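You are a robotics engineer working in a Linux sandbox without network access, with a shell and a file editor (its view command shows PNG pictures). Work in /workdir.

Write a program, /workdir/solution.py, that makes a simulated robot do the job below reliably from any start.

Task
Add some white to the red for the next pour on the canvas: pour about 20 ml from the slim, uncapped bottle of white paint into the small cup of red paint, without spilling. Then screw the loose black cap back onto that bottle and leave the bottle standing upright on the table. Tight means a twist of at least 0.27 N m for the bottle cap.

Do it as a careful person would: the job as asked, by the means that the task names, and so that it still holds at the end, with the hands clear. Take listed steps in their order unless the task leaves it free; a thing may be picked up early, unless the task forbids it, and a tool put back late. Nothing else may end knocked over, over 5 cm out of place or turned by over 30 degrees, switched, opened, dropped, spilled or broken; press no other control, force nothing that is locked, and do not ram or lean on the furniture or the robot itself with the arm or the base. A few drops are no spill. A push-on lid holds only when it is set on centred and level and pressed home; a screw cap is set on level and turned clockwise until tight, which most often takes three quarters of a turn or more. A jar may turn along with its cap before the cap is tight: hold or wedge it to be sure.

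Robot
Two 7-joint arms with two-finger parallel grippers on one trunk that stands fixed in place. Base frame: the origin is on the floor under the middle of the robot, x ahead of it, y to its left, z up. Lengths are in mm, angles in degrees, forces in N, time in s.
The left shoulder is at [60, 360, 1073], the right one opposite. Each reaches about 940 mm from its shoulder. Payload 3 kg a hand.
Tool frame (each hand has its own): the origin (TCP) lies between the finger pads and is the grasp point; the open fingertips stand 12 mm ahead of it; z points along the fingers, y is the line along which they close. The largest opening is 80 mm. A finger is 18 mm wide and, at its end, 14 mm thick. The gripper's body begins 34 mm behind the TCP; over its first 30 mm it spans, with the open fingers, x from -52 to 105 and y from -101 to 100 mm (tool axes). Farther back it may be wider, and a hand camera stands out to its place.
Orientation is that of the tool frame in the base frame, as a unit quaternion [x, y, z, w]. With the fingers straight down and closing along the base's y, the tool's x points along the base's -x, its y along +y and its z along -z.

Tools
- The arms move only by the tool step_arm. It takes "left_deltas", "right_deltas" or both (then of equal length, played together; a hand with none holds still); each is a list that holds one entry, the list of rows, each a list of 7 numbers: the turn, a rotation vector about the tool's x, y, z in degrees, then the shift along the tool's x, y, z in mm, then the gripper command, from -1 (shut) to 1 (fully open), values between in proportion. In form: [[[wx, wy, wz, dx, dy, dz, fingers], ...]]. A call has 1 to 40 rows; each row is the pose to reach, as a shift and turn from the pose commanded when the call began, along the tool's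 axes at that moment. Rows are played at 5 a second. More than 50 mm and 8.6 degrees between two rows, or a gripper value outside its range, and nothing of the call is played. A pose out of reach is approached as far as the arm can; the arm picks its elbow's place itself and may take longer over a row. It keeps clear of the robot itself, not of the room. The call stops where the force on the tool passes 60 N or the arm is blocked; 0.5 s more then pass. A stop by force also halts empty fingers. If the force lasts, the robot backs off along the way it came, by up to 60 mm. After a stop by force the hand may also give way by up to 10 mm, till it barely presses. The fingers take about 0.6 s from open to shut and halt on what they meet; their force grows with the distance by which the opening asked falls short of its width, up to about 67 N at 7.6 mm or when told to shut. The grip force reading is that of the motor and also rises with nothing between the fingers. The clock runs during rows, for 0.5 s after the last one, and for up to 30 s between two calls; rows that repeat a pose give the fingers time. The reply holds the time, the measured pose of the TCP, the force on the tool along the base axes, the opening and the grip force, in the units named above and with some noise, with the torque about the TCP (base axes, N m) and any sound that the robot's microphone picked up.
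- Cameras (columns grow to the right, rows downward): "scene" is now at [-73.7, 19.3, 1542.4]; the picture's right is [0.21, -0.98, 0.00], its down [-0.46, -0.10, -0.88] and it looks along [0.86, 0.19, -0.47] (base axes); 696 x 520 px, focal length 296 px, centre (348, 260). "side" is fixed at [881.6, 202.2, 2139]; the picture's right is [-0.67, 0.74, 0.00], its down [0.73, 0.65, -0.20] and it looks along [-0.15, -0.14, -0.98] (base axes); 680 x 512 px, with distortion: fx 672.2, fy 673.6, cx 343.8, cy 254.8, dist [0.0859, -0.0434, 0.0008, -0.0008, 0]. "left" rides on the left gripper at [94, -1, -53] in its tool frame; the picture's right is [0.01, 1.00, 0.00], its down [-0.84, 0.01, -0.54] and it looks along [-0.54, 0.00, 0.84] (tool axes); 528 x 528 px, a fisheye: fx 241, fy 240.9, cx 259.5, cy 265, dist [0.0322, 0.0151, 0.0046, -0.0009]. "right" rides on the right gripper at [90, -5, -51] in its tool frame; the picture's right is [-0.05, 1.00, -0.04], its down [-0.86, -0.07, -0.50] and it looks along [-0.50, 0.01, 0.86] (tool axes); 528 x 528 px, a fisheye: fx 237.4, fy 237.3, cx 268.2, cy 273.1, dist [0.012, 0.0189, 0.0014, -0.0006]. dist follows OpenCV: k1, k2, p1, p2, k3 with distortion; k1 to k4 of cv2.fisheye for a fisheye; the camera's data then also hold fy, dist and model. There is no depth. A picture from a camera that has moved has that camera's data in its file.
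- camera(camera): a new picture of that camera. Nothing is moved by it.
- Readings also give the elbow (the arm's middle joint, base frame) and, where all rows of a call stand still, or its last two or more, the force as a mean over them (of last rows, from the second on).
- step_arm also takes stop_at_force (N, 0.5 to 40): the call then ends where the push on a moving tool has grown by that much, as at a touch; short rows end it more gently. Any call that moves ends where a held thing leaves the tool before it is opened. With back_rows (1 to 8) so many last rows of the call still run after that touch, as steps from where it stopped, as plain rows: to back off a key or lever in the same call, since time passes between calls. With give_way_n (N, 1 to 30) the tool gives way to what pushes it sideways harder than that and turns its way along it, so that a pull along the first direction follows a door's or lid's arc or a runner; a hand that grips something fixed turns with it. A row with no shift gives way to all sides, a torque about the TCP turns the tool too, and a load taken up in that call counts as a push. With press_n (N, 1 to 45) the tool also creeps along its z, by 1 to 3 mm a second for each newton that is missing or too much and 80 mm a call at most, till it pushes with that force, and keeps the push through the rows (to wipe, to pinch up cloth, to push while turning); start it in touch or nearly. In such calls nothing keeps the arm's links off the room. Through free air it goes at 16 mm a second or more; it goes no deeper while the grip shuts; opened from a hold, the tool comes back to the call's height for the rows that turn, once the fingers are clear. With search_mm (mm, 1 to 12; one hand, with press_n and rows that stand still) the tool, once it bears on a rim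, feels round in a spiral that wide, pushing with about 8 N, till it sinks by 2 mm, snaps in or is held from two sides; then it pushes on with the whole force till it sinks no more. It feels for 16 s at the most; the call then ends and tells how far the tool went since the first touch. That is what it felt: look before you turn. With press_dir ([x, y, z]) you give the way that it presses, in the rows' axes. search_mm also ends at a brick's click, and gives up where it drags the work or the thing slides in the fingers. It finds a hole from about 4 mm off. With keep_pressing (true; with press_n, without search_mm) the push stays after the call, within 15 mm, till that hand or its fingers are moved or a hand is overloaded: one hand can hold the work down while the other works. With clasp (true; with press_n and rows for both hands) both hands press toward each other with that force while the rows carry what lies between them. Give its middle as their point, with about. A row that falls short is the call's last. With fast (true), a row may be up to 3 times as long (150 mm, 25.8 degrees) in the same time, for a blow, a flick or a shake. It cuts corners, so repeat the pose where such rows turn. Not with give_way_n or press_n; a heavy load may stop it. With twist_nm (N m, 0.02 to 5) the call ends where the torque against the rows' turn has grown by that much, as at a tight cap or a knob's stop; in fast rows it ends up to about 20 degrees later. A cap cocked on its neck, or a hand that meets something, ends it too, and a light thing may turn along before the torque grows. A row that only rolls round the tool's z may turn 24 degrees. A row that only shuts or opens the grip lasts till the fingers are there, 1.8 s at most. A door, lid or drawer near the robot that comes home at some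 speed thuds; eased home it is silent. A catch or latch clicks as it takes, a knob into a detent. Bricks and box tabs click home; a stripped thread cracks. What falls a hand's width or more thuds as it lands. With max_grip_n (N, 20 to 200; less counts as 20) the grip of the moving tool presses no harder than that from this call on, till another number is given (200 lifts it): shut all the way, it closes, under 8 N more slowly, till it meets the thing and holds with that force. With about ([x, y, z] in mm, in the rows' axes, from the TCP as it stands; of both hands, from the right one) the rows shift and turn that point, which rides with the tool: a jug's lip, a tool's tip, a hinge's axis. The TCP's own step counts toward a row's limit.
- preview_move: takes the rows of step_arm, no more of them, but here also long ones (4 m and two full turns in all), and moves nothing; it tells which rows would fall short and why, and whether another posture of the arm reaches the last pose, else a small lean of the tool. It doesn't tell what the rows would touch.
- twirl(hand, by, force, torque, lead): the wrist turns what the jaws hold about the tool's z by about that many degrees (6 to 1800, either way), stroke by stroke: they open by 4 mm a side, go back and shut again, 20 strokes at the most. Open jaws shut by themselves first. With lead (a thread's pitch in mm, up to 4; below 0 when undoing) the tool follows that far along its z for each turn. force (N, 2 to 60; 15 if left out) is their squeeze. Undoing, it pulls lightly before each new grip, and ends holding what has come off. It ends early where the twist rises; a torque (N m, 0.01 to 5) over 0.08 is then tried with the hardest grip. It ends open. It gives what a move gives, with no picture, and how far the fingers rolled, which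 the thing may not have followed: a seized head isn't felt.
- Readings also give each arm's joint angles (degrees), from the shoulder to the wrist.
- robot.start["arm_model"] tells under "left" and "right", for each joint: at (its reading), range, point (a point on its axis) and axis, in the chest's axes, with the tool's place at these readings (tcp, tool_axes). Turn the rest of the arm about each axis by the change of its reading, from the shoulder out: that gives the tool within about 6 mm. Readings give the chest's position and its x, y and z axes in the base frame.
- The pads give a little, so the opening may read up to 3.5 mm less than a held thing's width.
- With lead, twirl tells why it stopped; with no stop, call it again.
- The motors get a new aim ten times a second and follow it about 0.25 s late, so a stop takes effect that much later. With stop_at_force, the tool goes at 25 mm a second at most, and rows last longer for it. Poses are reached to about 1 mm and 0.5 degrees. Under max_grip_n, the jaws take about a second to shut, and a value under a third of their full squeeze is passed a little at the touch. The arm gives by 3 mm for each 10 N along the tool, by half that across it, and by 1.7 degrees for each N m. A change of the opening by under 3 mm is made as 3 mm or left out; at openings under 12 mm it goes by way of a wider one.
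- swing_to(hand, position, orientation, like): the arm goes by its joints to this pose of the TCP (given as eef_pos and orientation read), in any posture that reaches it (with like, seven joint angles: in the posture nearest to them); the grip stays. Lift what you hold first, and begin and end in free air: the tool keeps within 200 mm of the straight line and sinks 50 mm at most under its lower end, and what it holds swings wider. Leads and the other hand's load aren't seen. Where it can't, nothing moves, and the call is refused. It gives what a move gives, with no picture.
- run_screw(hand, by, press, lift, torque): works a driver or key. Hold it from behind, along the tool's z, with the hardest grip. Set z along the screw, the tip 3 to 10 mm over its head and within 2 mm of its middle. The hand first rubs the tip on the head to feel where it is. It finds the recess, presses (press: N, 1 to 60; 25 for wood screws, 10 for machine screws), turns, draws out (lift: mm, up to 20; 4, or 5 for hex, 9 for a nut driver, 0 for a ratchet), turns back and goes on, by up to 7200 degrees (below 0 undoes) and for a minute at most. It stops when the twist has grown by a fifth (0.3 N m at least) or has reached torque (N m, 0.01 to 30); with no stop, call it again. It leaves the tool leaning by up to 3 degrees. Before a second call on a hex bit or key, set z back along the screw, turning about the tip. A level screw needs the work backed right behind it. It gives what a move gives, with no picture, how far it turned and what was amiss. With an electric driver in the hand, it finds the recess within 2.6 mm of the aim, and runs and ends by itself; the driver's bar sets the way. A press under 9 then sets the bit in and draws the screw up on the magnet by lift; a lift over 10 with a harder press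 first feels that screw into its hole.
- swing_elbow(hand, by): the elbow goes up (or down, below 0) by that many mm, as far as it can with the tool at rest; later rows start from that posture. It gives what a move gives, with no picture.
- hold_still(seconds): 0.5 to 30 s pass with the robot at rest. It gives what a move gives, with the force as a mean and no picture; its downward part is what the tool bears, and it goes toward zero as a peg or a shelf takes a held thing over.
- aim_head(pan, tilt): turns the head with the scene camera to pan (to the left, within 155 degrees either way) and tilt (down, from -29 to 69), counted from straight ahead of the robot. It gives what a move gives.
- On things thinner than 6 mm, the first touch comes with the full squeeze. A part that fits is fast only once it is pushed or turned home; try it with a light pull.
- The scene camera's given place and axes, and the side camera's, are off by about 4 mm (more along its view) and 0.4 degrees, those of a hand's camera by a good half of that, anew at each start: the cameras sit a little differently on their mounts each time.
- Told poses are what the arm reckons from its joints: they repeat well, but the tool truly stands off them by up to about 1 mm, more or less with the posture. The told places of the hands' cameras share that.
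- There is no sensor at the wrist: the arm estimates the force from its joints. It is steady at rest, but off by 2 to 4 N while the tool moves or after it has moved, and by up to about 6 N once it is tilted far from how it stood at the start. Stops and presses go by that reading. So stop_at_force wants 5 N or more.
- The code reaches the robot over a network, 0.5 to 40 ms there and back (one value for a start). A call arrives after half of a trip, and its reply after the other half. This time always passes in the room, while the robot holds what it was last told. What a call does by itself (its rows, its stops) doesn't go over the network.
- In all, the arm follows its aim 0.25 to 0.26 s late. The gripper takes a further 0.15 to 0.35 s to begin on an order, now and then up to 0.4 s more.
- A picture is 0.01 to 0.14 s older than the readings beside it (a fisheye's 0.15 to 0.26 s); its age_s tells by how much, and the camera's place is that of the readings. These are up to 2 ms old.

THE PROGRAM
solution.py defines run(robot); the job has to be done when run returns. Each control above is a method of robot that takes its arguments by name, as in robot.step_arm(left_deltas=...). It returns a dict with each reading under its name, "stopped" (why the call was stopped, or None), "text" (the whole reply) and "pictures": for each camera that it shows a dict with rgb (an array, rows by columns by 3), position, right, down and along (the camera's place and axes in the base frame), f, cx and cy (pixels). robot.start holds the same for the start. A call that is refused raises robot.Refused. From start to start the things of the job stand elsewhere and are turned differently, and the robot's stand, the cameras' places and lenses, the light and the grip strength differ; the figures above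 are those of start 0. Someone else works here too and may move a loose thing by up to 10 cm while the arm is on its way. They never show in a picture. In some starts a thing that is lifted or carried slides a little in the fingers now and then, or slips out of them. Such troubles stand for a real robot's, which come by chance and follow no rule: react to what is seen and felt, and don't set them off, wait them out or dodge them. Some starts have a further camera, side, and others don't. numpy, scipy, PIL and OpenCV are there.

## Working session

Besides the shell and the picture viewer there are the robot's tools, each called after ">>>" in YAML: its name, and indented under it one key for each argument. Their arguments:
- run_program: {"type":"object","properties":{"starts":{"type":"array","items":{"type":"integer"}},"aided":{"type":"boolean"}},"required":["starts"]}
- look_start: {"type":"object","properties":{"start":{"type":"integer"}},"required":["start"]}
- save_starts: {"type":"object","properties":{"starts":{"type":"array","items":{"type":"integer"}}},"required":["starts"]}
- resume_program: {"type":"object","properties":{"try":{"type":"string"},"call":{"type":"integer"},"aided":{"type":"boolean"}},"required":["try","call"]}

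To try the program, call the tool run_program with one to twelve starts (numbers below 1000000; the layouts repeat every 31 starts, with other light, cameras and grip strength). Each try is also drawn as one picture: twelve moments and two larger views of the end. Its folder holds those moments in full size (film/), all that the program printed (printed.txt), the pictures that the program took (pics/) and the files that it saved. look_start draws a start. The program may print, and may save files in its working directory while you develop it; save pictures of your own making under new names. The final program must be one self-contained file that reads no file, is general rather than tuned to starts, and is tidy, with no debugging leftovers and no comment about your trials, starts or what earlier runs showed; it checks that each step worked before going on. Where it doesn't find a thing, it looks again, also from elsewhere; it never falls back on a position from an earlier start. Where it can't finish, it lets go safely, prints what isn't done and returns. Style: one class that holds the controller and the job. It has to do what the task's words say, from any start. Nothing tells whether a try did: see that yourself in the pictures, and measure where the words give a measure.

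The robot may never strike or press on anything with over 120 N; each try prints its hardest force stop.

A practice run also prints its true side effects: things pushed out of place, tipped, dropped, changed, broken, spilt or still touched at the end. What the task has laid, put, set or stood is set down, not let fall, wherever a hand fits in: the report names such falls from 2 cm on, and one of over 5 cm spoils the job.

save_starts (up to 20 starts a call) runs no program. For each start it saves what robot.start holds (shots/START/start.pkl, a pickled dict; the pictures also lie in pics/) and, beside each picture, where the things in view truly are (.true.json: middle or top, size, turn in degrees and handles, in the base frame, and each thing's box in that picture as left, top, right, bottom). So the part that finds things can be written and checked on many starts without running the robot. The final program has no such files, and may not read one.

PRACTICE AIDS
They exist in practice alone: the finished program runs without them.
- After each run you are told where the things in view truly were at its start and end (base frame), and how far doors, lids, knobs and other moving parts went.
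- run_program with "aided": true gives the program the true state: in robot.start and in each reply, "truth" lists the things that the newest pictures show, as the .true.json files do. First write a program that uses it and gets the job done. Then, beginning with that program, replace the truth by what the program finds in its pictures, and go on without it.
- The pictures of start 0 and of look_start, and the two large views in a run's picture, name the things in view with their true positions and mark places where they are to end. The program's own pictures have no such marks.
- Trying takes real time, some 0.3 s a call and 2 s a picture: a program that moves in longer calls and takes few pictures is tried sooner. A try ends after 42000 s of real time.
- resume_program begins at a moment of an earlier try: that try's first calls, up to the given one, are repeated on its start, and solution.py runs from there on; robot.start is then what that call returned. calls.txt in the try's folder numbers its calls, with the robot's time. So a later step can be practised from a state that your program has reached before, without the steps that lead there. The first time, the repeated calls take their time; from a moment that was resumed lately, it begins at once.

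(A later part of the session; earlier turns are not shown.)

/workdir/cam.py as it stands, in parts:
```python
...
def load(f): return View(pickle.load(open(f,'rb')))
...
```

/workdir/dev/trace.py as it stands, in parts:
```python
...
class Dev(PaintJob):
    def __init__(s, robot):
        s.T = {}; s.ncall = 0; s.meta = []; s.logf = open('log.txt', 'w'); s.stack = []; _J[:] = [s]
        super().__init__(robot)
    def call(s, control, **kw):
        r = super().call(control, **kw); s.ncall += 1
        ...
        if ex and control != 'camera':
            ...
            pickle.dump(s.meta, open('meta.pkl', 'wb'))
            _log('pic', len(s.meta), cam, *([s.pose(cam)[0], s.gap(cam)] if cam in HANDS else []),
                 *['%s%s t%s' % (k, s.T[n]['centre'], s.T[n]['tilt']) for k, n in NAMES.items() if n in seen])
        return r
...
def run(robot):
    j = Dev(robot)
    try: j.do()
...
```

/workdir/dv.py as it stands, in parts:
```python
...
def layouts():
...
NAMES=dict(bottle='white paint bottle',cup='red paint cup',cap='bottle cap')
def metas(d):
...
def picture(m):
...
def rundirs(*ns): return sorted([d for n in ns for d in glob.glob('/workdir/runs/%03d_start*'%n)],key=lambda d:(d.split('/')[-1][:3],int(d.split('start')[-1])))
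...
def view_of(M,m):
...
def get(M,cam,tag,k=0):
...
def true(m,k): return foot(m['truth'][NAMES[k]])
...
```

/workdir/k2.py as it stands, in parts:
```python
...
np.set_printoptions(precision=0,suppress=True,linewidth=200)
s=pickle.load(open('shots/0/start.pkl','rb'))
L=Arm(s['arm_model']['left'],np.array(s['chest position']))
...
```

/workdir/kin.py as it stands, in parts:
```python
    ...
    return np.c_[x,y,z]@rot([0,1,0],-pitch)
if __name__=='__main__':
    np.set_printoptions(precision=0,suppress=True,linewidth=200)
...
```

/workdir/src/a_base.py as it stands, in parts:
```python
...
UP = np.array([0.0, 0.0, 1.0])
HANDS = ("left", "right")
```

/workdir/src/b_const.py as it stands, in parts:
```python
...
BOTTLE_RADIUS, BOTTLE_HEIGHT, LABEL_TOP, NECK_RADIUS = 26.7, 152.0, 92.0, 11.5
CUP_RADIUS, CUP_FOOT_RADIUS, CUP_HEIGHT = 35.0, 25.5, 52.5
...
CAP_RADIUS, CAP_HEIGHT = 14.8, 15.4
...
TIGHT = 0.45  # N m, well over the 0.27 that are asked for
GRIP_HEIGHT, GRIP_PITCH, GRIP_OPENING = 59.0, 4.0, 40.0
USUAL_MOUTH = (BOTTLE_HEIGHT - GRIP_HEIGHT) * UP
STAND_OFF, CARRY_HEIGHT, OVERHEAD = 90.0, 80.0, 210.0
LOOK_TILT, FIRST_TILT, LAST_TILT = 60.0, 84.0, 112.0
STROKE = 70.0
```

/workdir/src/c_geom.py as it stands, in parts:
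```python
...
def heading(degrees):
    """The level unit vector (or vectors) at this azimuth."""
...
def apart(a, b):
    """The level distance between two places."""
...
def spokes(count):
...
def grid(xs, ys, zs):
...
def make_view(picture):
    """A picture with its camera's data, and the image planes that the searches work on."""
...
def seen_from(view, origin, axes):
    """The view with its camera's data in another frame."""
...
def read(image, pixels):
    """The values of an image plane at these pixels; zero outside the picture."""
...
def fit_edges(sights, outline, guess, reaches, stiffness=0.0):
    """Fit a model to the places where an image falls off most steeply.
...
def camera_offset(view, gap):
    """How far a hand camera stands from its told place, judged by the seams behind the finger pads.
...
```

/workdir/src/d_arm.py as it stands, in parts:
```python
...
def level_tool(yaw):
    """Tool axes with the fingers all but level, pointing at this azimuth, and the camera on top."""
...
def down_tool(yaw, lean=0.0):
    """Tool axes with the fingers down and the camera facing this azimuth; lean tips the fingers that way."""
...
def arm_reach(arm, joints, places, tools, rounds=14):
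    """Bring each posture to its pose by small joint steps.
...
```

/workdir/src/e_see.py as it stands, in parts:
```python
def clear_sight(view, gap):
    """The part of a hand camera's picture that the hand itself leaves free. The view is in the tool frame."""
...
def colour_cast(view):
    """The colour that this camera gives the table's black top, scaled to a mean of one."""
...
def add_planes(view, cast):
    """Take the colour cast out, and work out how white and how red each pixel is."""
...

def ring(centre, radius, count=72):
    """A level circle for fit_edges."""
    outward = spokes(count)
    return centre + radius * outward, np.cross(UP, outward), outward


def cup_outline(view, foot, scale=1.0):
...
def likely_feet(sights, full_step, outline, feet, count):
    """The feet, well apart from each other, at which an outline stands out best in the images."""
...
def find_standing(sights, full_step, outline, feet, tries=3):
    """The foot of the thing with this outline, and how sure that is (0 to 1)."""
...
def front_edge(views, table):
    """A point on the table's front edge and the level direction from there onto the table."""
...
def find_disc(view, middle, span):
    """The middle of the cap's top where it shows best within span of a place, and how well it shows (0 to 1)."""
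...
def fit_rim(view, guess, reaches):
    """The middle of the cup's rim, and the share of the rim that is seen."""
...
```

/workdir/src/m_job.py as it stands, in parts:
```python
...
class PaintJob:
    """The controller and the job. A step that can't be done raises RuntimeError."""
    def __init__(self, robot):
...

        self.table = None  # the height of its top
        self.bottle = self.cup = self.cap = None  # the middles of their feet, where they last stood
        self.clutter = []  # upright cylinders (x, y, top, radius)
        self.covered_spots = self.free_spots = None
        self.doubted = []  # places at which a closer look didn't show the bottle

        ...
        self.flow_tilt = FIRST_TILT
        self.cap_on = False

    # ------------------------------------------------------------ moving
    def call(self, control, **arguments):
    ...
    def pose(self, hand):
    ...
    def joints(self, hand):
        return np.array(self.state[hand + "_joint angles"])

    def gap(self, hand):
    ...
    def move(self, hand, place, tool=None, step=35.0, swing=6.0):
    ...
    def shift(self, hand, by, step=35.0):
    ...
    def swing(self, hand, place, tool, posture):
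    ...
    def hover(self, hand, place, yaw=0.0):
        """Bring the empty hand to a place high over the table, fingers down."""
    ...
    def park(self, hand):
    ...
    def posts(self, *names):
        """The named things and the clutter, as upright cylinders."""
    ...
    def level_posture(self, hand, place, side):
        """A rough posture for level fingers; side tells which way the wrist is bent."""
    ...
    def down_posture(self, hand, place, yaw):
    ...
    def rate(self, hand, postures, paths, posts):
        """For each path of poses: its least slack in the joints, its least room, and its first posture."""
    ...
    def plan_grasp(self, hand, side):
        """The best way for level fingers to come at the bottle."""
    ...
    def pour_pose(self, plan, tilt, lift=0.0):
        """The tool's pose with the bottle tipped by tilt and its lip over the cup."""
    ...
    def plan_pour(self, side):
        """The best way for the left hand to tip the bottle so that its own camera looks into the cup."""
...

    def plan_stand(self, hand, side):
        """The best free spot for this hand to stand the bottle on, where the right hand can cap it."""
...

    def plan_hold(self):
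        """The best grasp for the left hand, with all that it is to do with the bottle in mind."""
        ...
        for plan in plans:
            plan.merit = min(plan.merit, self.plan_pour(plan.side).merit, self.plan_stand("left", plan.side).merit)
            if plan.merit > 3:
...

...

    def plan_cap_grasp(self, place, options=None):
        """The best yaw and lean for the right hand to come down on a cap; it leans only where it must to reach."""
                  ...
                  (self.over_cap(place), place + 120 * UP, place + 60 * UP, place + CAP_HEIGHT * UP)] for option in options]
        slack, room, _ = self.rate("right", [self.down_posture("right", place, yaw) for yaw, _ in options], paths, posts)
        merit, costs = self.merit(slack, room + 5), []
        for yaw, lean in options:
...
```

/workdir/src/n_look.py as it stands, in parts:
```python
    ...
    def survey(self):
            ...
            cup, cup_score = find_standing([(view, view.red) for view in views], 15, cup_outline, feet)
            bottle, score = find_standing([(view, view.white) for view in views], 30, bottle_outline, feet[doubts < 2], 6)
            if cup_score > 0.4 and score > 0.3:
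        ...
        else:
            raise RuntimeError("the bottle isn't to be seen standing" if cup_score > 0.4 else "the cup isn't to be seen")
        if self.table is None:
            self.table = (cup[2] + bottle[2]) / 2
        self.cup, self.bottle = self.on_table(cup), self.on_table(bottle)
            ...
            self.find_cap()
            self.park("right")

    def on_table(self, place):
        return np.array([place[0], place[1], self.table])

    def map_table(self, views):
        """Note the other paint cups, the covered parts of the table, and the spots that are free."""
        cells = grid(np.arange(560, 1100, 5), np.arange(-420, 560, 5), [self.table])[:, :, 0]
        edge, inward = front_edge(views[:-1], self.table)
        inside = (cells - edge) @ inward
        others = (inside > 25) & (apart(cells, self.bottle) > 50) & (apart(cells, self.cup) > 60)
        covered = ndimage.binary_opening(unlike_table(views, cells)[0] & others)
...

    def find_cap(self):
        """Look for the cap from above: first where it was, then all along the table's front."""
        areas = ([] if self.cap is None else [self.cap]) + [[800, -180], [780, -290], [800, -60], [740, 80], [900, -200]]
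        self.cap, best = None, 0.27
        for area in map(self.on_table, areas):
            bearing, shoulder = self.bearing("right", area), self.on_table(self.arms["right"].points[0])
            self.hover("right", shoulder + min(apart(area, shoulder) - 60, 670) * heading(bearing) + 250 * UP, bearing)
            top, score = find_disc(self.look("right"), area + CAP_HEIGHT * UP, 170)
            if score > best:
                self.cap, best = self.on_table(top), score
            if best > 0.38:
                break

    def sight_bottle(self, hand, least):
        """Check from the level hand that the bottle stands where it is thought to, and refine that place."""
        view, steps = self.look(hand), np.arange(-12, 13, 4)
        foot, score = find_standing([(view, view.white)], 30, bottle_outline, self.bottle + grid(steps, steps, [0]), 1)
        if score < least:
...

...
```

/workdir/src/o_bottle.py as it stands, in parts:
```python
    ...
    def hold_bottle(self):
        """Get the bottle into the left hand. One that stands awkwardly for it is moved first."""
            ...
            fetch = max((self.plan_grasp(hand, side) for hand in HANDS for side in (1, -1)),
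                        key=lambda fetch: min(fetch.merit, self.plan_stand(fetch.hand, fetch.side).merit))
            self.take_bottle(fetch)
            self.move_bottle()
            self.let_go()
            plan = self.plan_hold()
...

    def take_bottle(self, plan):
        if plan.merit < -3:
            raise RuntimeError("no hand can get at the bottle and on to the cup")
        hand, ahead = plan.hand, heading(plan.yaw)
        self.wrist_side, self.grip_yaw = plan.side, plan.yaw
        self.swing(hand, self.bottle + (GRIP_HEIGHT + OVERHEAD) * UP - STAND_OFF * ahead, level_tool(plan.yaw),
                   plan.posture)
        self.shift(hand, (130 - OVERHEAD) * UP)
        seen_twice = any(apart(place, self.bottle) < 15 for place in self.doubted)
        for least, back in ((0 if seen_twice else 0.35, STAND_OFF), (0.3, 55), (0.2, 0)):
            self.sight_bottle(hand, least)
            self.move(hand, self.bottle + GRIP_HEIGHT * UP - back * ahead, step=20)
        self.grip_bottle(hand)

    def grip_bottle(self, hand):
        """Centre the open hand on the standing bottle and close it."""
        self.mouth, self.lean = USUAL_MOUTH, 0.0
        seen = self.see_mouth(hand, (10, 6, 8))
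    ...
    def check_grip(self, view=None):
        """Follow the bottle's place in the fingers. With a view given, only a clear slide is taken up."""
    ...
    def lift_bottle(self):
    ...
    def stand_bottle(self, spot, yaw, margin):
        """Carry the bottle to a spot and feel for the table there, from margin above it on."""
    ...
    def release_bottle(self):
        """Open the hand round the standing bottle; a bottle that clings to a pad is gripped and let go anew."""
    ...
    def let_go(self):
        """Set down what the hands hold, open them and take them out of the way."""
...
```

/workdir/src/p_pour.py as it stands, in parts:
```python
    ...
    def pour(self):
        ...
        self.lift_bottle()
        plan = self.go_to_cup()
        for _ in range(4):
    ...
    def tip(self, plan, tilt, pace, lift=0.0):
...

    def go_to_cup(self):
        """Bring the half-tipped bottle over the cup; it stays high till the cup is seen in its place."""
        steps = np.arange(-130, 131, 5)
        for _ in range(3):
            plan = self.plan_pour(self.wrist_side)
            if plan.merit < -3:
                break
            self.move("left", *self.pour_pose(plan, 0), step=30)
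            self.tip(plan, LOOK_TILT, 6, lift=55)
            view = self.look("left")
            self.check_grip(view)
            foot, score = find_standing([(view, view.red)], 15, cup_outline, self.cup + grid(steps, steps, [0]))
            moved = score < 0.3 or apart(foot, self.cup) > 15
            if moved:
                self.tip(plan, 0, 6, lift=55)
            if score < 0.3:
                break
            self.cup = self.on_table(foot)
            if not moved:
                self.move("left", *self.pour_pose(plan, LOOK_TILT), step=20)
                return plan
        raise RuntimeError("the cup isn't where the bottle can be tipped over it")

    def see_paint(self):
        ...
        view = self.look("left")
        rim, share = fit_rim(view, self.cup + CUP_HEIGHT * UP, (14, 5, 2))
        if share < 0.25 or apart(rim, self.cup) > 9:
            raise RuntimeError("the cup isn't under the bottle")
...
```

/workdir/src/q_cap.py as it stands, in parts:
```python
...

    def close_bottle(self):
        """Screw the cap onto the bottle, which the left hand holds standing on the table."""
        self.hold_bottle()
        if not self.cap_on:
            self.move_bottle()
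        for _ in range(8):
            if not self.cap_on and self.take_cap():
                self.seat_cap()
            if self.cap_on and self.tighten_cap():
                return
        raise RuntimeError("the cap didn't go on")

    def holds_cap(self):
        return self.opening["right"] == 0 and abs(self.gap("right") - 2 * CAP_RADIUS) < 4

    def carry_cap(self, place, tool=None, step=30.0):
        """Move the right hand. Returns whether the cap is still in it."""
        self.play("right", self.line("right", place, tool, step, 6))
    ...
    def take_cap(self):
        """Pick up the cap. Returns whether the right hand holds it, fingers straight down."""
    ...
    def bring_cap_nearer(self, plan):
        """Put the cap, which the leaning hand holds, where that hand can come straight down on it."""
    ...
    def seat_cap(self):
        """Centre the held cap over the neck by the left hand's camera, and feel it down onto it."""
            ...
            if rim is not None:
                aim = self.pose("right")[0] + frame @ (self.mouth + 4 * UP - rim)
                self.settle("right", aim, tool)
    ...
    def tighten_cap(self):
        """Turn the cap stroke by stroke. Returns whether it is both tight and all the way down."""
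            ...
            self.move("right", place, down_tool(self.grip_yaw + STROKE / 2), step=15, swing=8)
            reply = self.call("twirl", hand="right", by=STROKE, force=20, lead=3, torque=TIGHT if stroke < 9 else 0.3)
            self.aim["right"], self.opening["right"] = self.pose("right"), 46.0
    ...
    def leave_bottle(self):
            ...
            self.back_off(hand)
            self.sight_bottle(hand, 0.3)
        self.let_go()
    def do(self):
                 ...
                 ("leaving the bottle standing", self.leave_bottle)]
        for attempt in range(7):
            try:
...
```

View /workdir/v/a1.png

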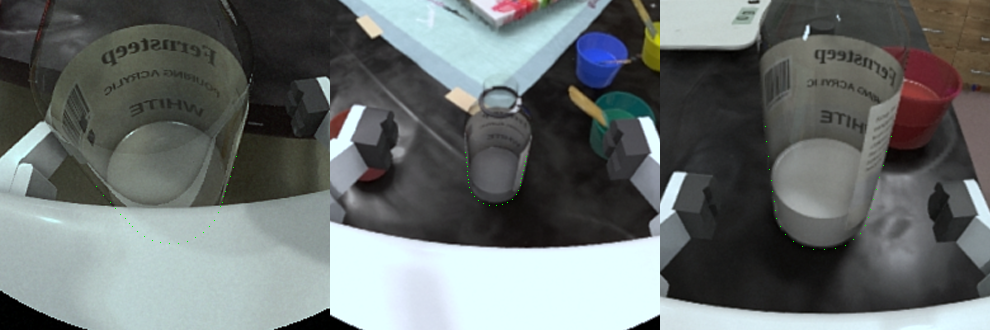

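```bash
cd /workdir && cat > ed.py <<'E'
import re
def sub(f,old,new):
    s=open('/workdir/src/'+f).read(); assert s.count(old)==1,(f,old,s.count(old)); open('/workdir/src/'+f,'w').write(s.replace(old,new))
def fn(f,name,new):
    """replace a def (method or function) by new text"""
    s=open('/workdir/src/'+f).read(); m=re.search(r'^( *)def %s\('%name,s,re.M); ind=len(m.group(1))
    lines=s[m.start():].split('\n'); k=1
    while k<len(lines) and (not lines[k].strip() or len(lines[k])-len(lines[k].lstrip())>ind): k+=1
    while not lines[k-1].strip(): k-=1
    open('/workdir/src/'+f,'w').write(s[:m.start()]+new.strip('\n')+'\n'+'\n'.join(lines[k:]))
E
cat > e1.py <<'E'
from ed import *
fn('e_see.py','ring','''
def ring(centre, radius, count=72):
    """A level circle for fit_edges."""
    outward = spokes(count)
    return centre[..., None, :] + radius * outward, np.cross(UP, outward), outward
''')
fn('e_see.py','fit_rim','''
def find_rim(view, guess, span):
    """The middle of the cup's rim, seen from above within span of the guess; None where it isn't seen."""
    def outline(_, middle):
        return ring(middle, CUP_RADIUS + 0.6)

    sights, steps = [(view, view.red)], np.arange(-span, span + 1, 4)
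    start, score = likely_feet(sights, 15, outline, guess + grid(steps, steps, [0]), 1)[0]
    fits = [fit_edges(sights, outline, middle, reaches, stiffness=np.array([0, 0, 0.5]))
            for middle, reaches in ((guess, (6, 3, 2)), (start, (14, 5, 2)))]
    rim, share, contrast = max(fits, key=lambda fit: fit[1] * (fit[2] > 4))
    return rim if score > 0.6 and share > 0.4 and contrast > 4 else None
''')
fn('n_look.py','look','''
    def look(self, camera, wait=0.5, shots=1):
        """A view from the camera once all is at rest; several shots are averaged against the grain."""
        self.call("hold_still", seconds=wait)
        pictures = [self.call("camera", camera=camera)["pictures"][camera] for _ in range(shots)]
        view = make_view({**pictures[-1], "rgb": np.mean([picture["rgb"] for picture in pictures], 0)})
        if camera in HANDS:
            (place, tool), gap = self.pose(camera), self.gap(camera)
            if self.camera_offsets.get(camera) is None and gap > 78:
                self.camera_offsets[camera] = camera_offset(seen_from(view, place, tool), gap)
            if self.camera_offsets.get(camera) is not None:
                view.place = view.place + tool @ self.camera_offsets[camera]
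            view.valid = clear_sight(seen_from(view, place, tool), gap)
        if camera not in self.colour_casts:
            self.colour_casts[camera] = colour_cast(view)
        add_planes(view, self.colour_casts[camera])
        return view
''')
fn('n_look.py','sight_bottle','''
    def sight_bottle(self, hand, strict=True):
        """Check from the level hand that the bottle stands where it is thought to, and refine that place."""
        view = self.look(hand)
        fits = [find_standing([(view, view.white)], 30, bottle_outline, self.bottle + grid(steps, steps, [0]), tries)
                for steps, tries in (([0], 1), ([-4, 0, 4], 1), (np.arange(-108, 109, 4), 3))]
        foot, score = max(fits, key=lambda fit: fit[1] - 0.2 * (apart(fit[0], self.bottle) > 12))
        near = apart(foot, self.bottle) < 20
        if near and score > 0.45:
            self.bottle = self.on_table(foot)
        elif strict and not (near and score > 0.22):
            raise RuntimeError("the bottle doesn't stand where it was seen")
''')
fn('o_bottle.py','take_bottle','''
    def take_bottle(self, plan):
        if plan.merit < -3:
            raise RuntimeError("no hand can get at the bottle and on to the cup")
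        hand, ahead = plan.hand, heading(plan.yaw)
        self.wrist_side, self.grip_yaw = plan.side, plan.yaw
        self.swing(hand, self.bottle + (GRIP_HEIGHT + OVERHEAD) * UP - STAND_OFF * ahead, level_tool(plan.yaw),
                   plan.posture)
        self.shift(hand, (130 - OVERHEAD) * UP)
        found_again = any(apart(place, self.bottle) < 15 for place in self.doubted)
        self.doubted.append(self.bottle)
        for back in (STAND_OFF, 55, 0):
            self.sight_bottle(hand, strict=not found_again)
            self.move(hand, self.bottle + GRIP_HEIGHT * UP - back * ahead, step=20)
        self.grip_bottle(hand)
        self.doubted.clear()
''')
sub('m_job.py',"# places at which a closer look didn't show the bottle","# places at which the bottle was seen, but not got hold of")
sub('n_look.py',"feet[doubts < 2], 6)","feet[doubts != 2], 6)")
sub('n_look.py','''                break
        else:
            raise RuntimeError("the bottle isn't to be seen standing"''','''                break
            doubts[:] = 0
        else:
            raise RuntimeError("the bottle isn't to be seen standing"''')
sub('n_look.py',"feet[doubts != 2], 6)","feet[doubts < 2], 6)")
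fn('p_pour.py','go_to_cup','''
    def go_to_cup(self):
        """Bring the half-tipped bottle over the cup; it stays high till the cup is seen in its place."""
        for _ in range(3):
            plan = self.plan_pour(self.wrist_side)
            if plan.merit < -3:
                break
            self.move("left", *self.pour_pose(plan, 0), step=30)
            self.tip(plan, LOOK_TILT, 6, lift=55)
            view = self.look("left")
            self.check_grip(view)
            rim = find_rim(view, self.cup + CUP_HEIGHT * UP, 132)
            if rim is not None and apart(rim, self.cup) < 15:
                self.cup = self.on_table(rim)
                self.move("left", *self.pour_pose(plan, LOOK_TILT), step=20)
                return plan
            self.tip(plan, 0, 6, lift=55)
            if rim is None:
                break
            self.cup = self.on_table(rim)
        raise RuntimeError("the cup isn't where the bottle can be tipped over it")
''')
sub('p_pour.py','''        rim, share = fit_rim(view, self.cup + CUP_HEIGHT * UP, (14, 5, 2))
        if share < 0.25 or apart(rim, self.cup) > 9:''','''        rim = find_rim(view, self.cup + CUP_HEIGHT * UP, 12)
        if rim is None or apart(rim, self.cup) > 9:''')
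E
python e1.py; sed -i 's/fit_rim/find_rim/' dev/trace.py
cat > t8.py <<'E'
from dv import *
# all cap views: true score and best false score (on table only)
rows=[]
for d in rundirs(19,11,12):
    try: M=metas(d)
    except Exception as e: continue
    out=[]
    views=[view_of(M,m) for m in M[:8] if m['cam'] in HANDS][:3]
    e,inw=front_edge(views,true(M[3],'cup')[2])
    for m in [m for m in M if m['tag'] in('find_cap','take_cap','far','mid','survey2') and m['cam']=='right'][:12]:
        if NAMES['cap'] not in m['seen']: continue
        v=view_of(M,m); c=true(m,'cap')+CAP_HEIGHT*UP
        t,s=find_disc(v,c,4)
        f=[(sc,p) for p,sc in (find_disc(v,c+[dx,dy,0],25) for dx in range(-150,151,50) for dy in range(-150,151,50) if dx or dy) if (p-e)@inw>20]
        out.append('%s %.2f/%.2f'%(m['tag'][:3],s,max(x[0] for x in f)))
    print(M[0]['run'],' '.join(out))
E
python t8.py
```

```text
011/0 sur 0.50/0.08 far 0.30/0.11
011/2 sur 0.47/0.11 far 0.49/0.16 mid 0.54/0.09
011/3 sur 0.62/0.14 far 0.61/0.14 mid 0.47/0.18
011/4 sur 0.23/0.13
011/6 sur 0.52/0.15 far 0.54/0.11 mid 0.47/0.19
011/7 sur 0.63/0.20 far 0.67/0.13 mid 0.49/0.18
011/8 sur 0.39/0.06 far 0.50/0.13 mid 0.55/0.10
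011/10 sur 0.61/0.13 far 0.67/0.12 mid 0.60/0.16
011/11 sur 0.60/0.11 far 0.66/0.13 mid 0.63/0.10
011/12 sur 0.53/0.18 far 0.62/0.18 mid 0.63/0.15
011/13 sur 0.62/0.19 far 0.66/0.20 mid 0.60/0.14
011/14 sur 0.45/0.25 far 0.56/0.13 mid 0.56/0.21
012/15 sur 0.60/0.20 far 0.63/0.19 mid 0.45/0.17
012/16 sur 0.63/0.15 far 0.69/0.14 mid 0.50/0.13
012/17 sur 0.58/0.14 far 0.68/0.17 mid 0.64/0.11
012/18 sur 0.51/0.18 far 0.54/0.10 mid 0.50/0.07
012/19 sur 0.63/0.14 far 0.68/0.25 mid 0.53/0.12
012/20 sur 0.55/0.08 far 0.58/0.09 mid 0.61/0.16
012/21 sur 0.58/0.14 far 0.54/0.11 mid 0.63/0.10
012/23 sur 0.35/0.18 far 0.32/0.18 mid 0.45/0.11
012/24 sur 0.59/0.19 far 0.67/0.14 mid 0.56/0.13
012/25 sur 0.60/0.15 far 0.60/0.15 mid 0.64/0.24
012/26 sur 0.53/0.12 far 0.58/0.13 mid 0.54/0.14
012/27 sur 0.51/0.12 far 0.47/0.10 mid 0.61/0.06
019/0 fin 0.55/0.12 fin 0.57/0.12 fin 0.52/0.09 fin 0.46/0.10 fin 0.53/0.11 fin 0.52/0.11 fin 0.55/0.10
019/1 fin 0.58/0.15 fin 0.58/0.17 tak 0.54/0.17
019/3 fin 0.57/0.15 fin 0.60/0.11 fin 0.58/0.11 fin 0.60/0.15
019/4 fin 0.30/0.11 fin 0.28/0.13 fin 0.26/0.11 fin 0.14/0.18 fin 0.26/0.13 fin 0.28/0.12 fin 0.14/0.14 fin 0.04/0.15 fin 0.28/0.12 fin 0.13/0.13 fin -0.02/0.13 fin 0.25/0.18
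019/5 fin 0.67/0.12 fin 0.66/0.16 tak 0.64/0.11
019/9 fin 0.65/0.14 fin 0.64/0.16 tak 0.35/0.08
019/12 fin 0.59/0.17 fin 0.57/0.18 fin 0.57/0.17 fin 0.56/0.21 fin 0.57/0.21 fin 0.59/0.21 fin 0.56/0.18
019/14 fin 0.47/0.26 fin 0.42/0.14 tak 0.55/0.23 fin 0.62/0.10 tak 0.66/0.19
019/20 fin 0.55/0.16 fin 0.55/0.18 fin 0.53/0.17 fin 0.56/0.17 fin 0.56/0.15 fin 0.55/0.18 fin 0.59/0.17 fin 0.54/0.18 fin 0.57/0.19 fin 0.50/0.17 fin 0.58/0.16 fin 0.52/0.13
019/28 fin 0.54/0.18 fin 0.58/0.18 tak 0.63/0.16
019/29 fin 0.33/0.20 fin 0.36/0.17 fin 0.34/0.21 fin 0.30/0.19 fin 0.28/0.23 fin 0.30/0.21 fin 0.24/0.18 fin 0.34/0.22 fin 0.34/0.22 fin 0.31/0.15 fin 0.30/0.19 tak 0.42/0.16
019/30 fin 0.61/0.16 fin 0.65/0.13 tak 0.68/0.15
```

```bash
cd /workdir && cat > e2.py <<'E'
from ed import *
fn('n_look.py','find_cap','''
    def find_cap(self):
        """Look for the cap from above: first where it was, then along the table's front. Sightings add up."""
        areas = ([] if self.cap is None else [self.cap]) + [[800, -180], [780, -290], [800, -60], [740, 80], [900, -200]]
        self.cap, best, sightings = None, 0.25, []
        for area in map(self.on_table, areas):
            bearing, shoulder = self.bearing("right", area), self.on_table(self.arms["right"].points[0])
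            self.hover("right", shoulder + min(apart(area, shoulder) - 60, 670) * heading(bearing) + 250 * UP, bearing)
            top, score = find_disc(self.look("right", shots=3), area + CAP_HEIGHT * UP, 170)
            if self.behind_edge(top) > 0 and apart(top, self.bottle) > 38:
                sightings.append((top, score))
                total = 0.15 + sum(sure - 0.15 for place, sure in sightings if apart(place, top) < 6)
                if total > best:
                    self.cap, best = self.on_table(top), total
            if best > 0.38:
                break
''')
sub('n_look.py','''    def map_table(self, views):''','''    def behind_edge(self, places):
        return (places - self.edge[0]) @ self.edge[1]

    def map_table(self, views):''')
sub('n_look.py','''        edge, inward = front_edge(views[:-1], self.table)
        inside = (cells - edge) @ inward
''','''        self.edge = front_edge(views[:-1], self.table)
        inside = self.behind_edge(cells)
''')
sub('m_job.py','''        self.bottle = self.cup =''','''        self.edge = None  # a point on its front edge, and the direction onto it
        self.bottle = self.cup =''')
sub('m_job.py','''        self.cap_on = False
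''','''        self.cap_room = 110.0  # how far from the lying cap the bottle has to stand
        self.cap_on = False
''')
fn('m_job.py','plan_stand','''
    def from_above(self, spots):
        """The merit of bringing the right hand straight down over a bottle on each of these spots."""
        paths = [[(spot + lift * UP, down_tool(0)) for lift in (OVERHEAD, BOTTLE_HEIGHT)] for spot in spots]
        return self.merit(self.rate("right", [self.down_posture("right", spot, 0) for spot in spots], paths, [])[0], 999)

    def plan_stand(self, hand, side, for_capping):
        """The best free spot for this hand to stand the bottle on.

        It has to suit the capping or else keep clear of the lying cap; it does both where it can.
        """
        spots = self.free_spots[apart(self.free_spots, self.cup) > 90]
        if not len(spots):
            raise RuntimeError("there is no free spot on the table to stand the bottle on")
        need = reach = self.from_above(spots)
        if not for_capping:
            need = np.minimum(0.4 * (apart(spots, np.zeros(3) if self.cap is None else self.cap) - self.cap_room), 25)
        plans = [SimpleNamespace(spot=spot, merit=merit, capping=capping, cost=0.05 * abs(bend - 38),
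                                 yaw=self.bearing(hand, spot) + self.arms[hand].mirror * side * bend)
                 for spot, merit, capping in zip(spots, need, reach) if merit >= min(need.max(), 0)
                 for bend in (22, 38, 54)]
        paths = [[(plan.spot + (GRIP_HEIGHT + lift) * UP - back * heading(plan.yaw), level_tool(plan.yaw))
                  for back, lift in [(0, CARRY_HEIGHT), (0, 0), (45, 0), (STAND_OFF, 0)]] for plan in plans]
        slack, room, _ = self.rate(hand, [self.level_posture(hand, plan.spot, side) for plan in plans], paths,
                                   self.posts("cup") if for_capping else self.posts("cup", "cap"))
        for plan, merit in zip(plans, self.merit(slack, room - 10)):
            plan.merit = min(plan.merit, merit)
            plan.cost += abs(plan.spot[1]) / 100 + max(0, 90 - self.behind_edge(plan.spot)) / 10
        return max(plans, key=lambda plan: (min(plan.merit, plan.capping) + 50 if min(plan.merit, plan.capping) > 0
                                            else plan.merit) - plan.cost)
''')
sub('m_job.py','''            plan.merit = min(plan.merit, self.plan_pour(plan.side).merit, self.plan_stand("left", plan.side).merit)''',
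'''            plan.merit = min(plan.merit, self.plan_pour(plan.side).merit, self.plan_stand("left", plan.side, True).merit)''')
sub('o_bottle.py','self.plan_stand(fetch.hand, fetch.side).merit','self.plan_stand(fetch.hand, fetch.side, False).merit')
sub('o_bottle.py','''            self.move_bottle()
            self.let_go()''','''            self.move_bottle(for_capping=False)
            self.let_go()''')
fn('o_bottle.py','move_bottle','''
    def move_bottle(self, for_capping):
        """Stand the bottle on the best spot, and keep hold of it there."""
        plan = self.plan_stand(self.holder, self.wrist_side, for_capping)
        if self.holder == "left" and apart(plan.spot, self.aim["right"][0]) < 190:
            self.park("right")
        self.lift_bottle()
        self.stand_bottle(plan.spot, plan.yaw, 22)
        self.check_grip()
        if np.linalg.norm(self.mouth - USUAL_MOUTH) > 4 or abs(self.lean) > 2.5:
            hand = self.release_bottle()
            self.move(hand, self.bottle + GRIP_HEIGHT * UP, step=10)
            self.grip_bottle(hand)
''')
fn('q_cap.py','close_bottle','''
    def close_bottle(self):
        """Screw the cap onto the bottle, which the left hand holds standing on the table."""
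        self.hold_bottle()
        if not self.cap_on:
            if self.cap is not None and self.plan_cap_grasp(self.cap, posts=[]).lean:
                self.cap_room = WIDE_ROOM
            self.move_bottle(for_capping=False)
        for _ in range(5):
            if not self.cap_on and self.take_cap():
                if self.from_above([self.bottle])[0] < -3:
                    self.move_bottle(for_capping=True)
                self.seat_cap()
            if self.cap_on and self.tighten_cap():
                return
        raise RuntimeError("the cap didn't go on")
''')
sub('q_cap.py','''            self.park("right")
            self.move_bottle()
''','''            self.park("right")
            self.cap_room = max(self.cap_room + 30, WIDE_ROOM)
            self.move_bottle(for_capping=False)
''')
sub('b_const.py','STROKE = 70.0','NARROW_ROOM, WIDE_ROOM = 110.0, 200.0\nSTROKE = 70.0')
sub('m_job.py','self.cap_room = 110.0','self.cap_room = NARROW_ROOM')
sub('m_job.py','def plan_cap_grasp(self, place, options=None):','def plan_cap_grasp(self, place, options=None, alone=False):')
sub('m_job.py','''        slack, room, _ = self.rate("right", [self.down_posture("right", place, yaw) for yaw, _ in options], paths, posts)''',
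'''        slack, room, _ = self.rate("right", [self.down_posture("right", place, yaw) for yaw, _ in options], paths,
                                   [] if alone else posts)''')
sub('q_cap.py','posts=[]','alone=True')
sub('q_cap.py',"frame @ (self.mouth + 4 * UP - rim)","frame @ ((self.mouth + 4 * UP - rim) * [0.35, 1, 1])")
sub('q_cap.py',"torque=TIGHT if stroke < 9 else 0.3)","torque=TIGHT if stroke < 8 else 0.3)")
sub('q_cap.py',"self.sight_bottle(hand, 0.3)","self.sight_bottle(hand)")
E
python e2.py
cat > mkmaps.py <<'E'
from dv import *
L=layouts(); maps={}
for d in rundirs(19,11,12):
    s=int(d.split('start')[-1])
    if s in maps: continue
    try: M=metas(d)
    except Exception: continue
    st=pickle.load(open(f'shots/{s}/start.pkl','rb'))
    j=PaintJob(SimpleNamespace(start=st))
    ms=M[:4] if '019' in d else [get(M,'left','survey'),get(M,'right','survey3'),get(M,'right','survey'),get(M,'scene','survey3')]
    views=[view_of(M,m) for m in ms]
    j.cup=foot(L[s][NAMES['cup']]); j.table=true(M[3],'cup')[2]; j.cup=j.on_table(j.cup)
    j.bottle=j.on_table(foot(L[s][NAMES['bottle']])); j.cap=j.on_table(foot(L[s][NAMES['cap']]))
    j.map_table(views)
    maps[s]={k:getattr(j,k) for k in 'table edge bottle cup cap clutter covered_spots free_spots'.split()}
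pickle.dump(maps,open('v/maps.pkl','wb')); print(sorted(maps))
E
python mkmaps.py
cat > simplan.py <<'E'
from dv import *
import sys,time
maps=pickle.load(open('v/maps.pkl','rb')); st=pickle.load(open('shots/0/start.pkl','rb'))
def sim(mp):
    j=PaintJob(SimpleNamespace(start=st)); vars(j).update(mp); out=[]; worst=[99]
    def note(n,p,x=''): out.append('%s%s %.0f'%(n,x,p.merit)); worst.append(p.merit)
    def move(hand,side,fc):
        p=j.plan_stand(hand,side,fc); note('CAPSPOT' if fc else 'stand',p,'(%d,%d)'%tuple(p.spot[:2])); j.bottle=p.spot
        q,_=arm_reach(j.arms[hand],j.level_posture(hand,p.spot,side)[None],(p.spot+GRIP_HEIGHT*UP)[None],level_tool(p.yaw)[None],30); j.state[hand+'_joint angles']=q[0]
    p=j.plan_hold()
    if p.merit<=0:
        f=max((j.plan_grasp(h,s) for h in HANDS for s in (1,-1)),key=lambda f:min(f.merit,j.plan_stand(f.hand,f.side,False).merit)); note('FETCH'+f.hand,f,f.side); move(f.hand,f.side,False); p=j.plan_hold()
    note('hold',p,p.side); j.holder='left'
    if j.plan_cap_grasp(j.cap,alone=True).lean: j.cap_room=WIDE_ROOM
    move('left',p.side,False)
    for k in range(4):
        c=j.plan_cap_grasp(j.cap)
        if c.merit<-3: j.cap_room=max(j.cap_room+30,WIDE_ROOM); out.append('AGAIN'); move('left',p.side,False); continue
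        note('cap',c,'L%d'%c.lean if c.lean else '')
        if not c.lean: break
        def put(spot,plan): j.cap=spot; out.append('put(%d,%d)'%tuple(spot[:2]))
        j.put_cap_down=put
        try: j.bring_cap_nearer(c)
        except RuntimeError: out.append('NOROOM'); worst.append(-99); break
    else: worst.append(-99)
    if j.from_above([j.bottle])[0]<-3: move('left',p.side,True)
    return min(worst),' '.join(out)
if __name__=='__main__':
    for s in sorted(maps):
        t=time.time(); w,o=sim(maps[s]); print(s,'%.0f'%w,o,'%.0fs'%(time.time()-t),flush=True)
E
python simplan.py
```

```text
Traceback (most recent call last):
  File "/workdir/mkmaps.py", line 13, in <module>
    j.bottle=j.on_table(foot(L[s][NAMES['bottle']])); j.cap=j.on_table(foot(L[s][NAMES['cap']]))
                                                                            ~~~~^^^^^^^^^^^^^^
KeyError: 'bottle cap'
Traceback (most recent call last):
  File "/workdir/simplan.py", line 3, in <module>
    maps=pickle.load(open('v/maps.pkl','rb')); st=pickle.load(open('shots/0/start.pkl','rb'))
                     ~~~~^^^^^^^^^^^^^^^^^^^
FileNotFoundError: [Errno 2] No such file or directory: 'v/maps.pkl'
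```

```bash
cd /workdir && sed -i "s/j.cap=j.on_table(foot(L\[s\]\[NAMES\['cap'\]\]))/j.cap=j.on_table(true(M[4],'cap'))/" mkmaps.py && python mkmaps.py && python simplan.py
```

```text
[0, 1, 2, 3, 4, 5, 6, 7, 8, 9, 10, 11, 12, 13, 14, 15, 16, 17, 18, 19, 20, 21, 23, 24, 25, 26, 27, 28, 29, 30]
0 9 hold-1 14 stand(740,-240) 9 AGAIN stand(876,222) 25 cap 25 CAPSPOT(740,-240) 14 2s
1 25 hold1 25 stand(725,0) 25 cap 25 1s
2 25 hold1 25 stand(710,0) 25 cap 25 1s
3 25 hold1 25 stand(770,-45) 25 cap 25 1s
4 24 hold1 25 stand(785,180) 25 capL-25 24 put(785,-225) cap 25 CAPSPOT(785,-90) 25 1s
5 25 hold1 25 stand(725,30) 25 cap 25 1s
6 25 hold1 25 stand(710,45) 25 cap 25 1s
7 24 hold1 24 stand(755,-15) 25 cap 25 1s
8 24 hold1 25 stand(755,-30) 24 cap 25 1s
9 21 hold1 21 stand(710,15) 25 cap 25 1s
10 25 hold1 25 stand(725,15) 25 cap 25 1s
11 19 hold1 25 stand(740,-15) 25 cap 19 1s
12 -17 FETCHleft-1 25 stand(815,135) 25 hold1 -17 stand(785,240) 25 capL18 25 put(800,-240) cap 25 CAPSPOT(785,-105) 15 2s
13 25 hold1 25 stand(755,-30) 25 cap 25 1s
14 9 hold1 25 stand(710,90) 9 capL10 25 put(755,-255) cap 25 1s
15 25 hold1 25 stand(725,-15) 25 cap 25 1s
16 25 hold1 25 stand(740,0) 25 cap 25 1s
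17 25 hold1 25 stand(725,15) 25 cap 25 1s
18 25 hold1 25 stand(725,0) 25 cap 25 1s
19 25 hold1 25 stand(710,0) 25 cap 25 1s
20 25 hold1 25 stand(800,150) 25 capL18 25 put(785,-195) cap 25 CAPSPOT(785,-90) 25 1s
21 24 hold1 25 stand(695,75) 24 cap 24 1s
23 23 hold1 25 stand(740,15) 25 cap 23 1s
24 25 hold1 25 stand(755,-15) 25 cap 25 1s
25 10 hold1 25 stand(740,75) 10 capL10 25 put(755,-255) cap 25 CAPSPOT(785,-90) 25 1s
26 25 hold1 25 stand(785,-90) 25 cap 25 1s
27 11 hold1 11 stand(740,-90) 25 cap 21 1s
28 20 hold1 25 stand(755,-15) 25 cap 20 1s
29 24 hold1 25 stand(755,105) 24 capL10 25 put(770,-255) cap 25 CAPSPOT(785,-90) 25 1s
30 25 hold1 25 stand(740,-15) 25 cap 25 1s
```

```bash
cd /workdir && cat > e3.py <<'E'
from ed import *
fn('m_job.py','plan_stand','''
    def from_the_side(self, hand, side, spots, posts):
        """For each spot, the merit and the yaw of the best way for the level hand to hold the bottle there."""
        yaws = self.bearing(hand, spots)[:, None] + self.arms[hand].mirror * side * np.array([38, 22, 54])
        paths = [[(spot + (GRIP_HEIGHT + lift) * UP - back * heading(yaw), level_tool(yaw))
                  for back, lift in [(0, CARRY_HEIGHT), (0, 0), (45, 0), (STAND_OFF, 0)]]
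                 for spot, choices in zip(spots, yaws) for yaw in choices]
        slack, room, _ = self.rate(hand, [self.level_posture(hand, path[0][0], side) for path in paths], paths, posts)
        merit = self.merit(slack, room - 10).reshape(yaws.shape)
        return merit.max(1), yaws[np.arange(len(spots)), merit.argmax(1)]

    def plan_stand(self, hand, side, purpose):
        """The best free spot for this hand to stand the bottle on.

        The purpose is to "screw" the cap on there, to "wait" while the cap is picked up, or to "regrasp" the
        bottle with the left hand. A spot that also suits the screwing is preferred.
        """
        spots = self.free_spots[apart(self.free_spots, self.cup) > 90]
        if not len(spots):
            raise RuntimeError("there is no free spot on the table to stand the bottle on")
        screwing, posts = self.from_above(spots), self.posts("cup")
        merits = [screwing] if purpose == "screw" else []
        if purpose != "screw" and self.cap is not None:
            merits.append(0.4 * (apart(spots, self.cap) - (self.cap_room if purpose == "wait" else 50)))
            posts += [(*self.cap[:2], self.table + (400 if purpose == "wait" else CAP_HEIGHT), 25)]
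        if purpose == "regrasp":
            merits.append(self.from_the_side("left", 1, spots, posts)[0])
        merit, yaws = self.from_the_side(hand, side, spots, posts)
        merit = np.min(merits + [merit], 0)
        both = np.minimum(merit, screwing)
        cost = np.abs(spots[:, 1]) / 100 + np.maximum(90 - self.behind_edge(spots), 0) / 10
        best = np.argmax(np.where(both > 0, both + 50, merit) - cost)
        return SimpleNamespace(merit=merit[best], spot=spots[best], yaw=yaws[best])
''')
import re
for f in ('m_job.py','o_bottle.py','q_cap.py'):
    s=open('src/'+f).read()
    s=s.replace('plan.side, True)','plan.side, "screw")').replace('fetch.side, False)','fetch.side, "regrasp")').replace('''self.move_bottle(for_capping=False)
            self.let_go()''','''self.move_bottle("regrasp")
            self.let_go()''').replace('for_capping=False','"wait"').replace('for_capping=True','"screw"').replace('for_capping','purpose')
    open('src/'+f,'w').write(s)
E
python e3.py
sed -i "s/note('CAPSPOT' if fc else 'stand'/note(fc/; s/j.plan_stand(f.hand,f.side,False)/j.plan_stand(f.hand,f.side,'regrasp')/; s/move(f.hand,f.side,False)/move(f.hand,f.side,'regrasp')/; s/p.side,False)/p.side,'wait')/g; s/p.side,True)/p.side,'screw')/" simplan.py
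python simplan.py | awk '$2<20 || /L|FETCH|AGAIN/'
cat > simplan2.py <<'E'
from simplan import *
rng=np.random.default_rng(1); n=bad=0
for s in sorted(maps):
    for k in ('bottle','cup','cap'):
        for t in range(50):
            mp=dict(maps[s]); mp[k]=mp[k]+heading(rng.uniform(0,360))*rng.uniform(40,100)
            e=mp['edge']
            if (mp[k]-e[0])@e[1]>50 and apart(mp[k],mp['covered_spots']).min()>45 and all(apart(mp[k],mp[o])>80 for o in ('bottle','cup','cap') if o!=k): break
        mp['free_spots']=np.vstack([mp['free_spots'][:-1],mp['bottle']])
        w,o=sim(mp); n+=1
        if w<0: bad+=1; print(s,k,mp[k][:2].round(),'%.0f'%w,o,flush=True)
print(n,bad)
E
timeout 550 python simplan2.py
```

```text
0 14 hold-1 14 wait(830,195) 25 cap 25 screw(740,-240) 14 3s
4 24 hold1 25 wait(785,180) 25 capL-25 24 put(785,-225) cap 25 screw(785,-90) 25 2s
11 19 hold1 25 wait(740,-15) 25 cap 19 1s
12 15 FETCHleft-1 25 regrasp(785,240) 25 hold1 15 wait(785,240) 25 capL18 25 put(800,-240) cap 25 screw(785,-105) 15 3s
14 9 hold1 25 wait(710,90) 9 capL10 25 put(755,-255) cap 25 1s
20 25 hold1 25 wait(800,150) 25 capL18 25 put(785,-195) cap 25 screw(785,-90) 25 1s
25 10 hold1 25 wait(740,75) 10 capL10 21 put(755,-255) cap 25 screw(785,-90) 25 1s
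27 11 hold1 11 wait(740,-90) 25 cap 21 1s
29 24 hold1 25 wait(755,105) 24 capL10 25 put(770,-255) cap 25 screw(785,-90) 25 1s
2 bottle [871.  82.] -5 FETCHleft1 -5 regrasp(710,0) 25 hold1 25 wait(710,0) 25 cap 25
14 cap [886. -42.] -99 hold1 25 wait(755,-225) 8 AGAIN wait(710,120) 4 AGAIN wait(710,120) -8 AGAIN wait(710,120) -20 AGAIN wait(710,120) -32 screw(755,-15) 25
23 cap [872. -57.] -99 hold1 25 wait(740,-240) 10 AGAIN wait(740,210) 25 AGAIN wait(725,240) 25 AGAIN wait(710,255) 25 AGAIN wait(695,255) 16 screw(755,-30) 25
90 3
```

```bash
cd /workdir && python - <<'E'
from ed import *
sub('q_cap.py','for attempt in range(7):','for attempt in range(ATTEMPTS):')
sub('b_const.py','STROKE = 70.0','STROKE = 70.0\nATTEMPTS = 6')
E
sed -i 's/^_J = \[\]/_J = []; ATTEMPTS = 3/' dev/trace.py
sed -i "s/j.do()/j.do(); _log('real', time.time() - t0)/; s/    j = Dev(robot)/    j = Dev(robot); t0 = time.time()/" dev/trace.py
sed -i "s/_log('pic', len(s.meta), cam,/_log('pic', len(s.meta), 'r%d' % (time.time() - s.t0), cam,/; s/s.stack = \[\]; _J/s.stack = []; s.t0 = time.time(); _J/" dev/trace.py
cat src/*.py dev/trace.py > solution.py && python -c "import solution"
```

```text
(no output)
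```

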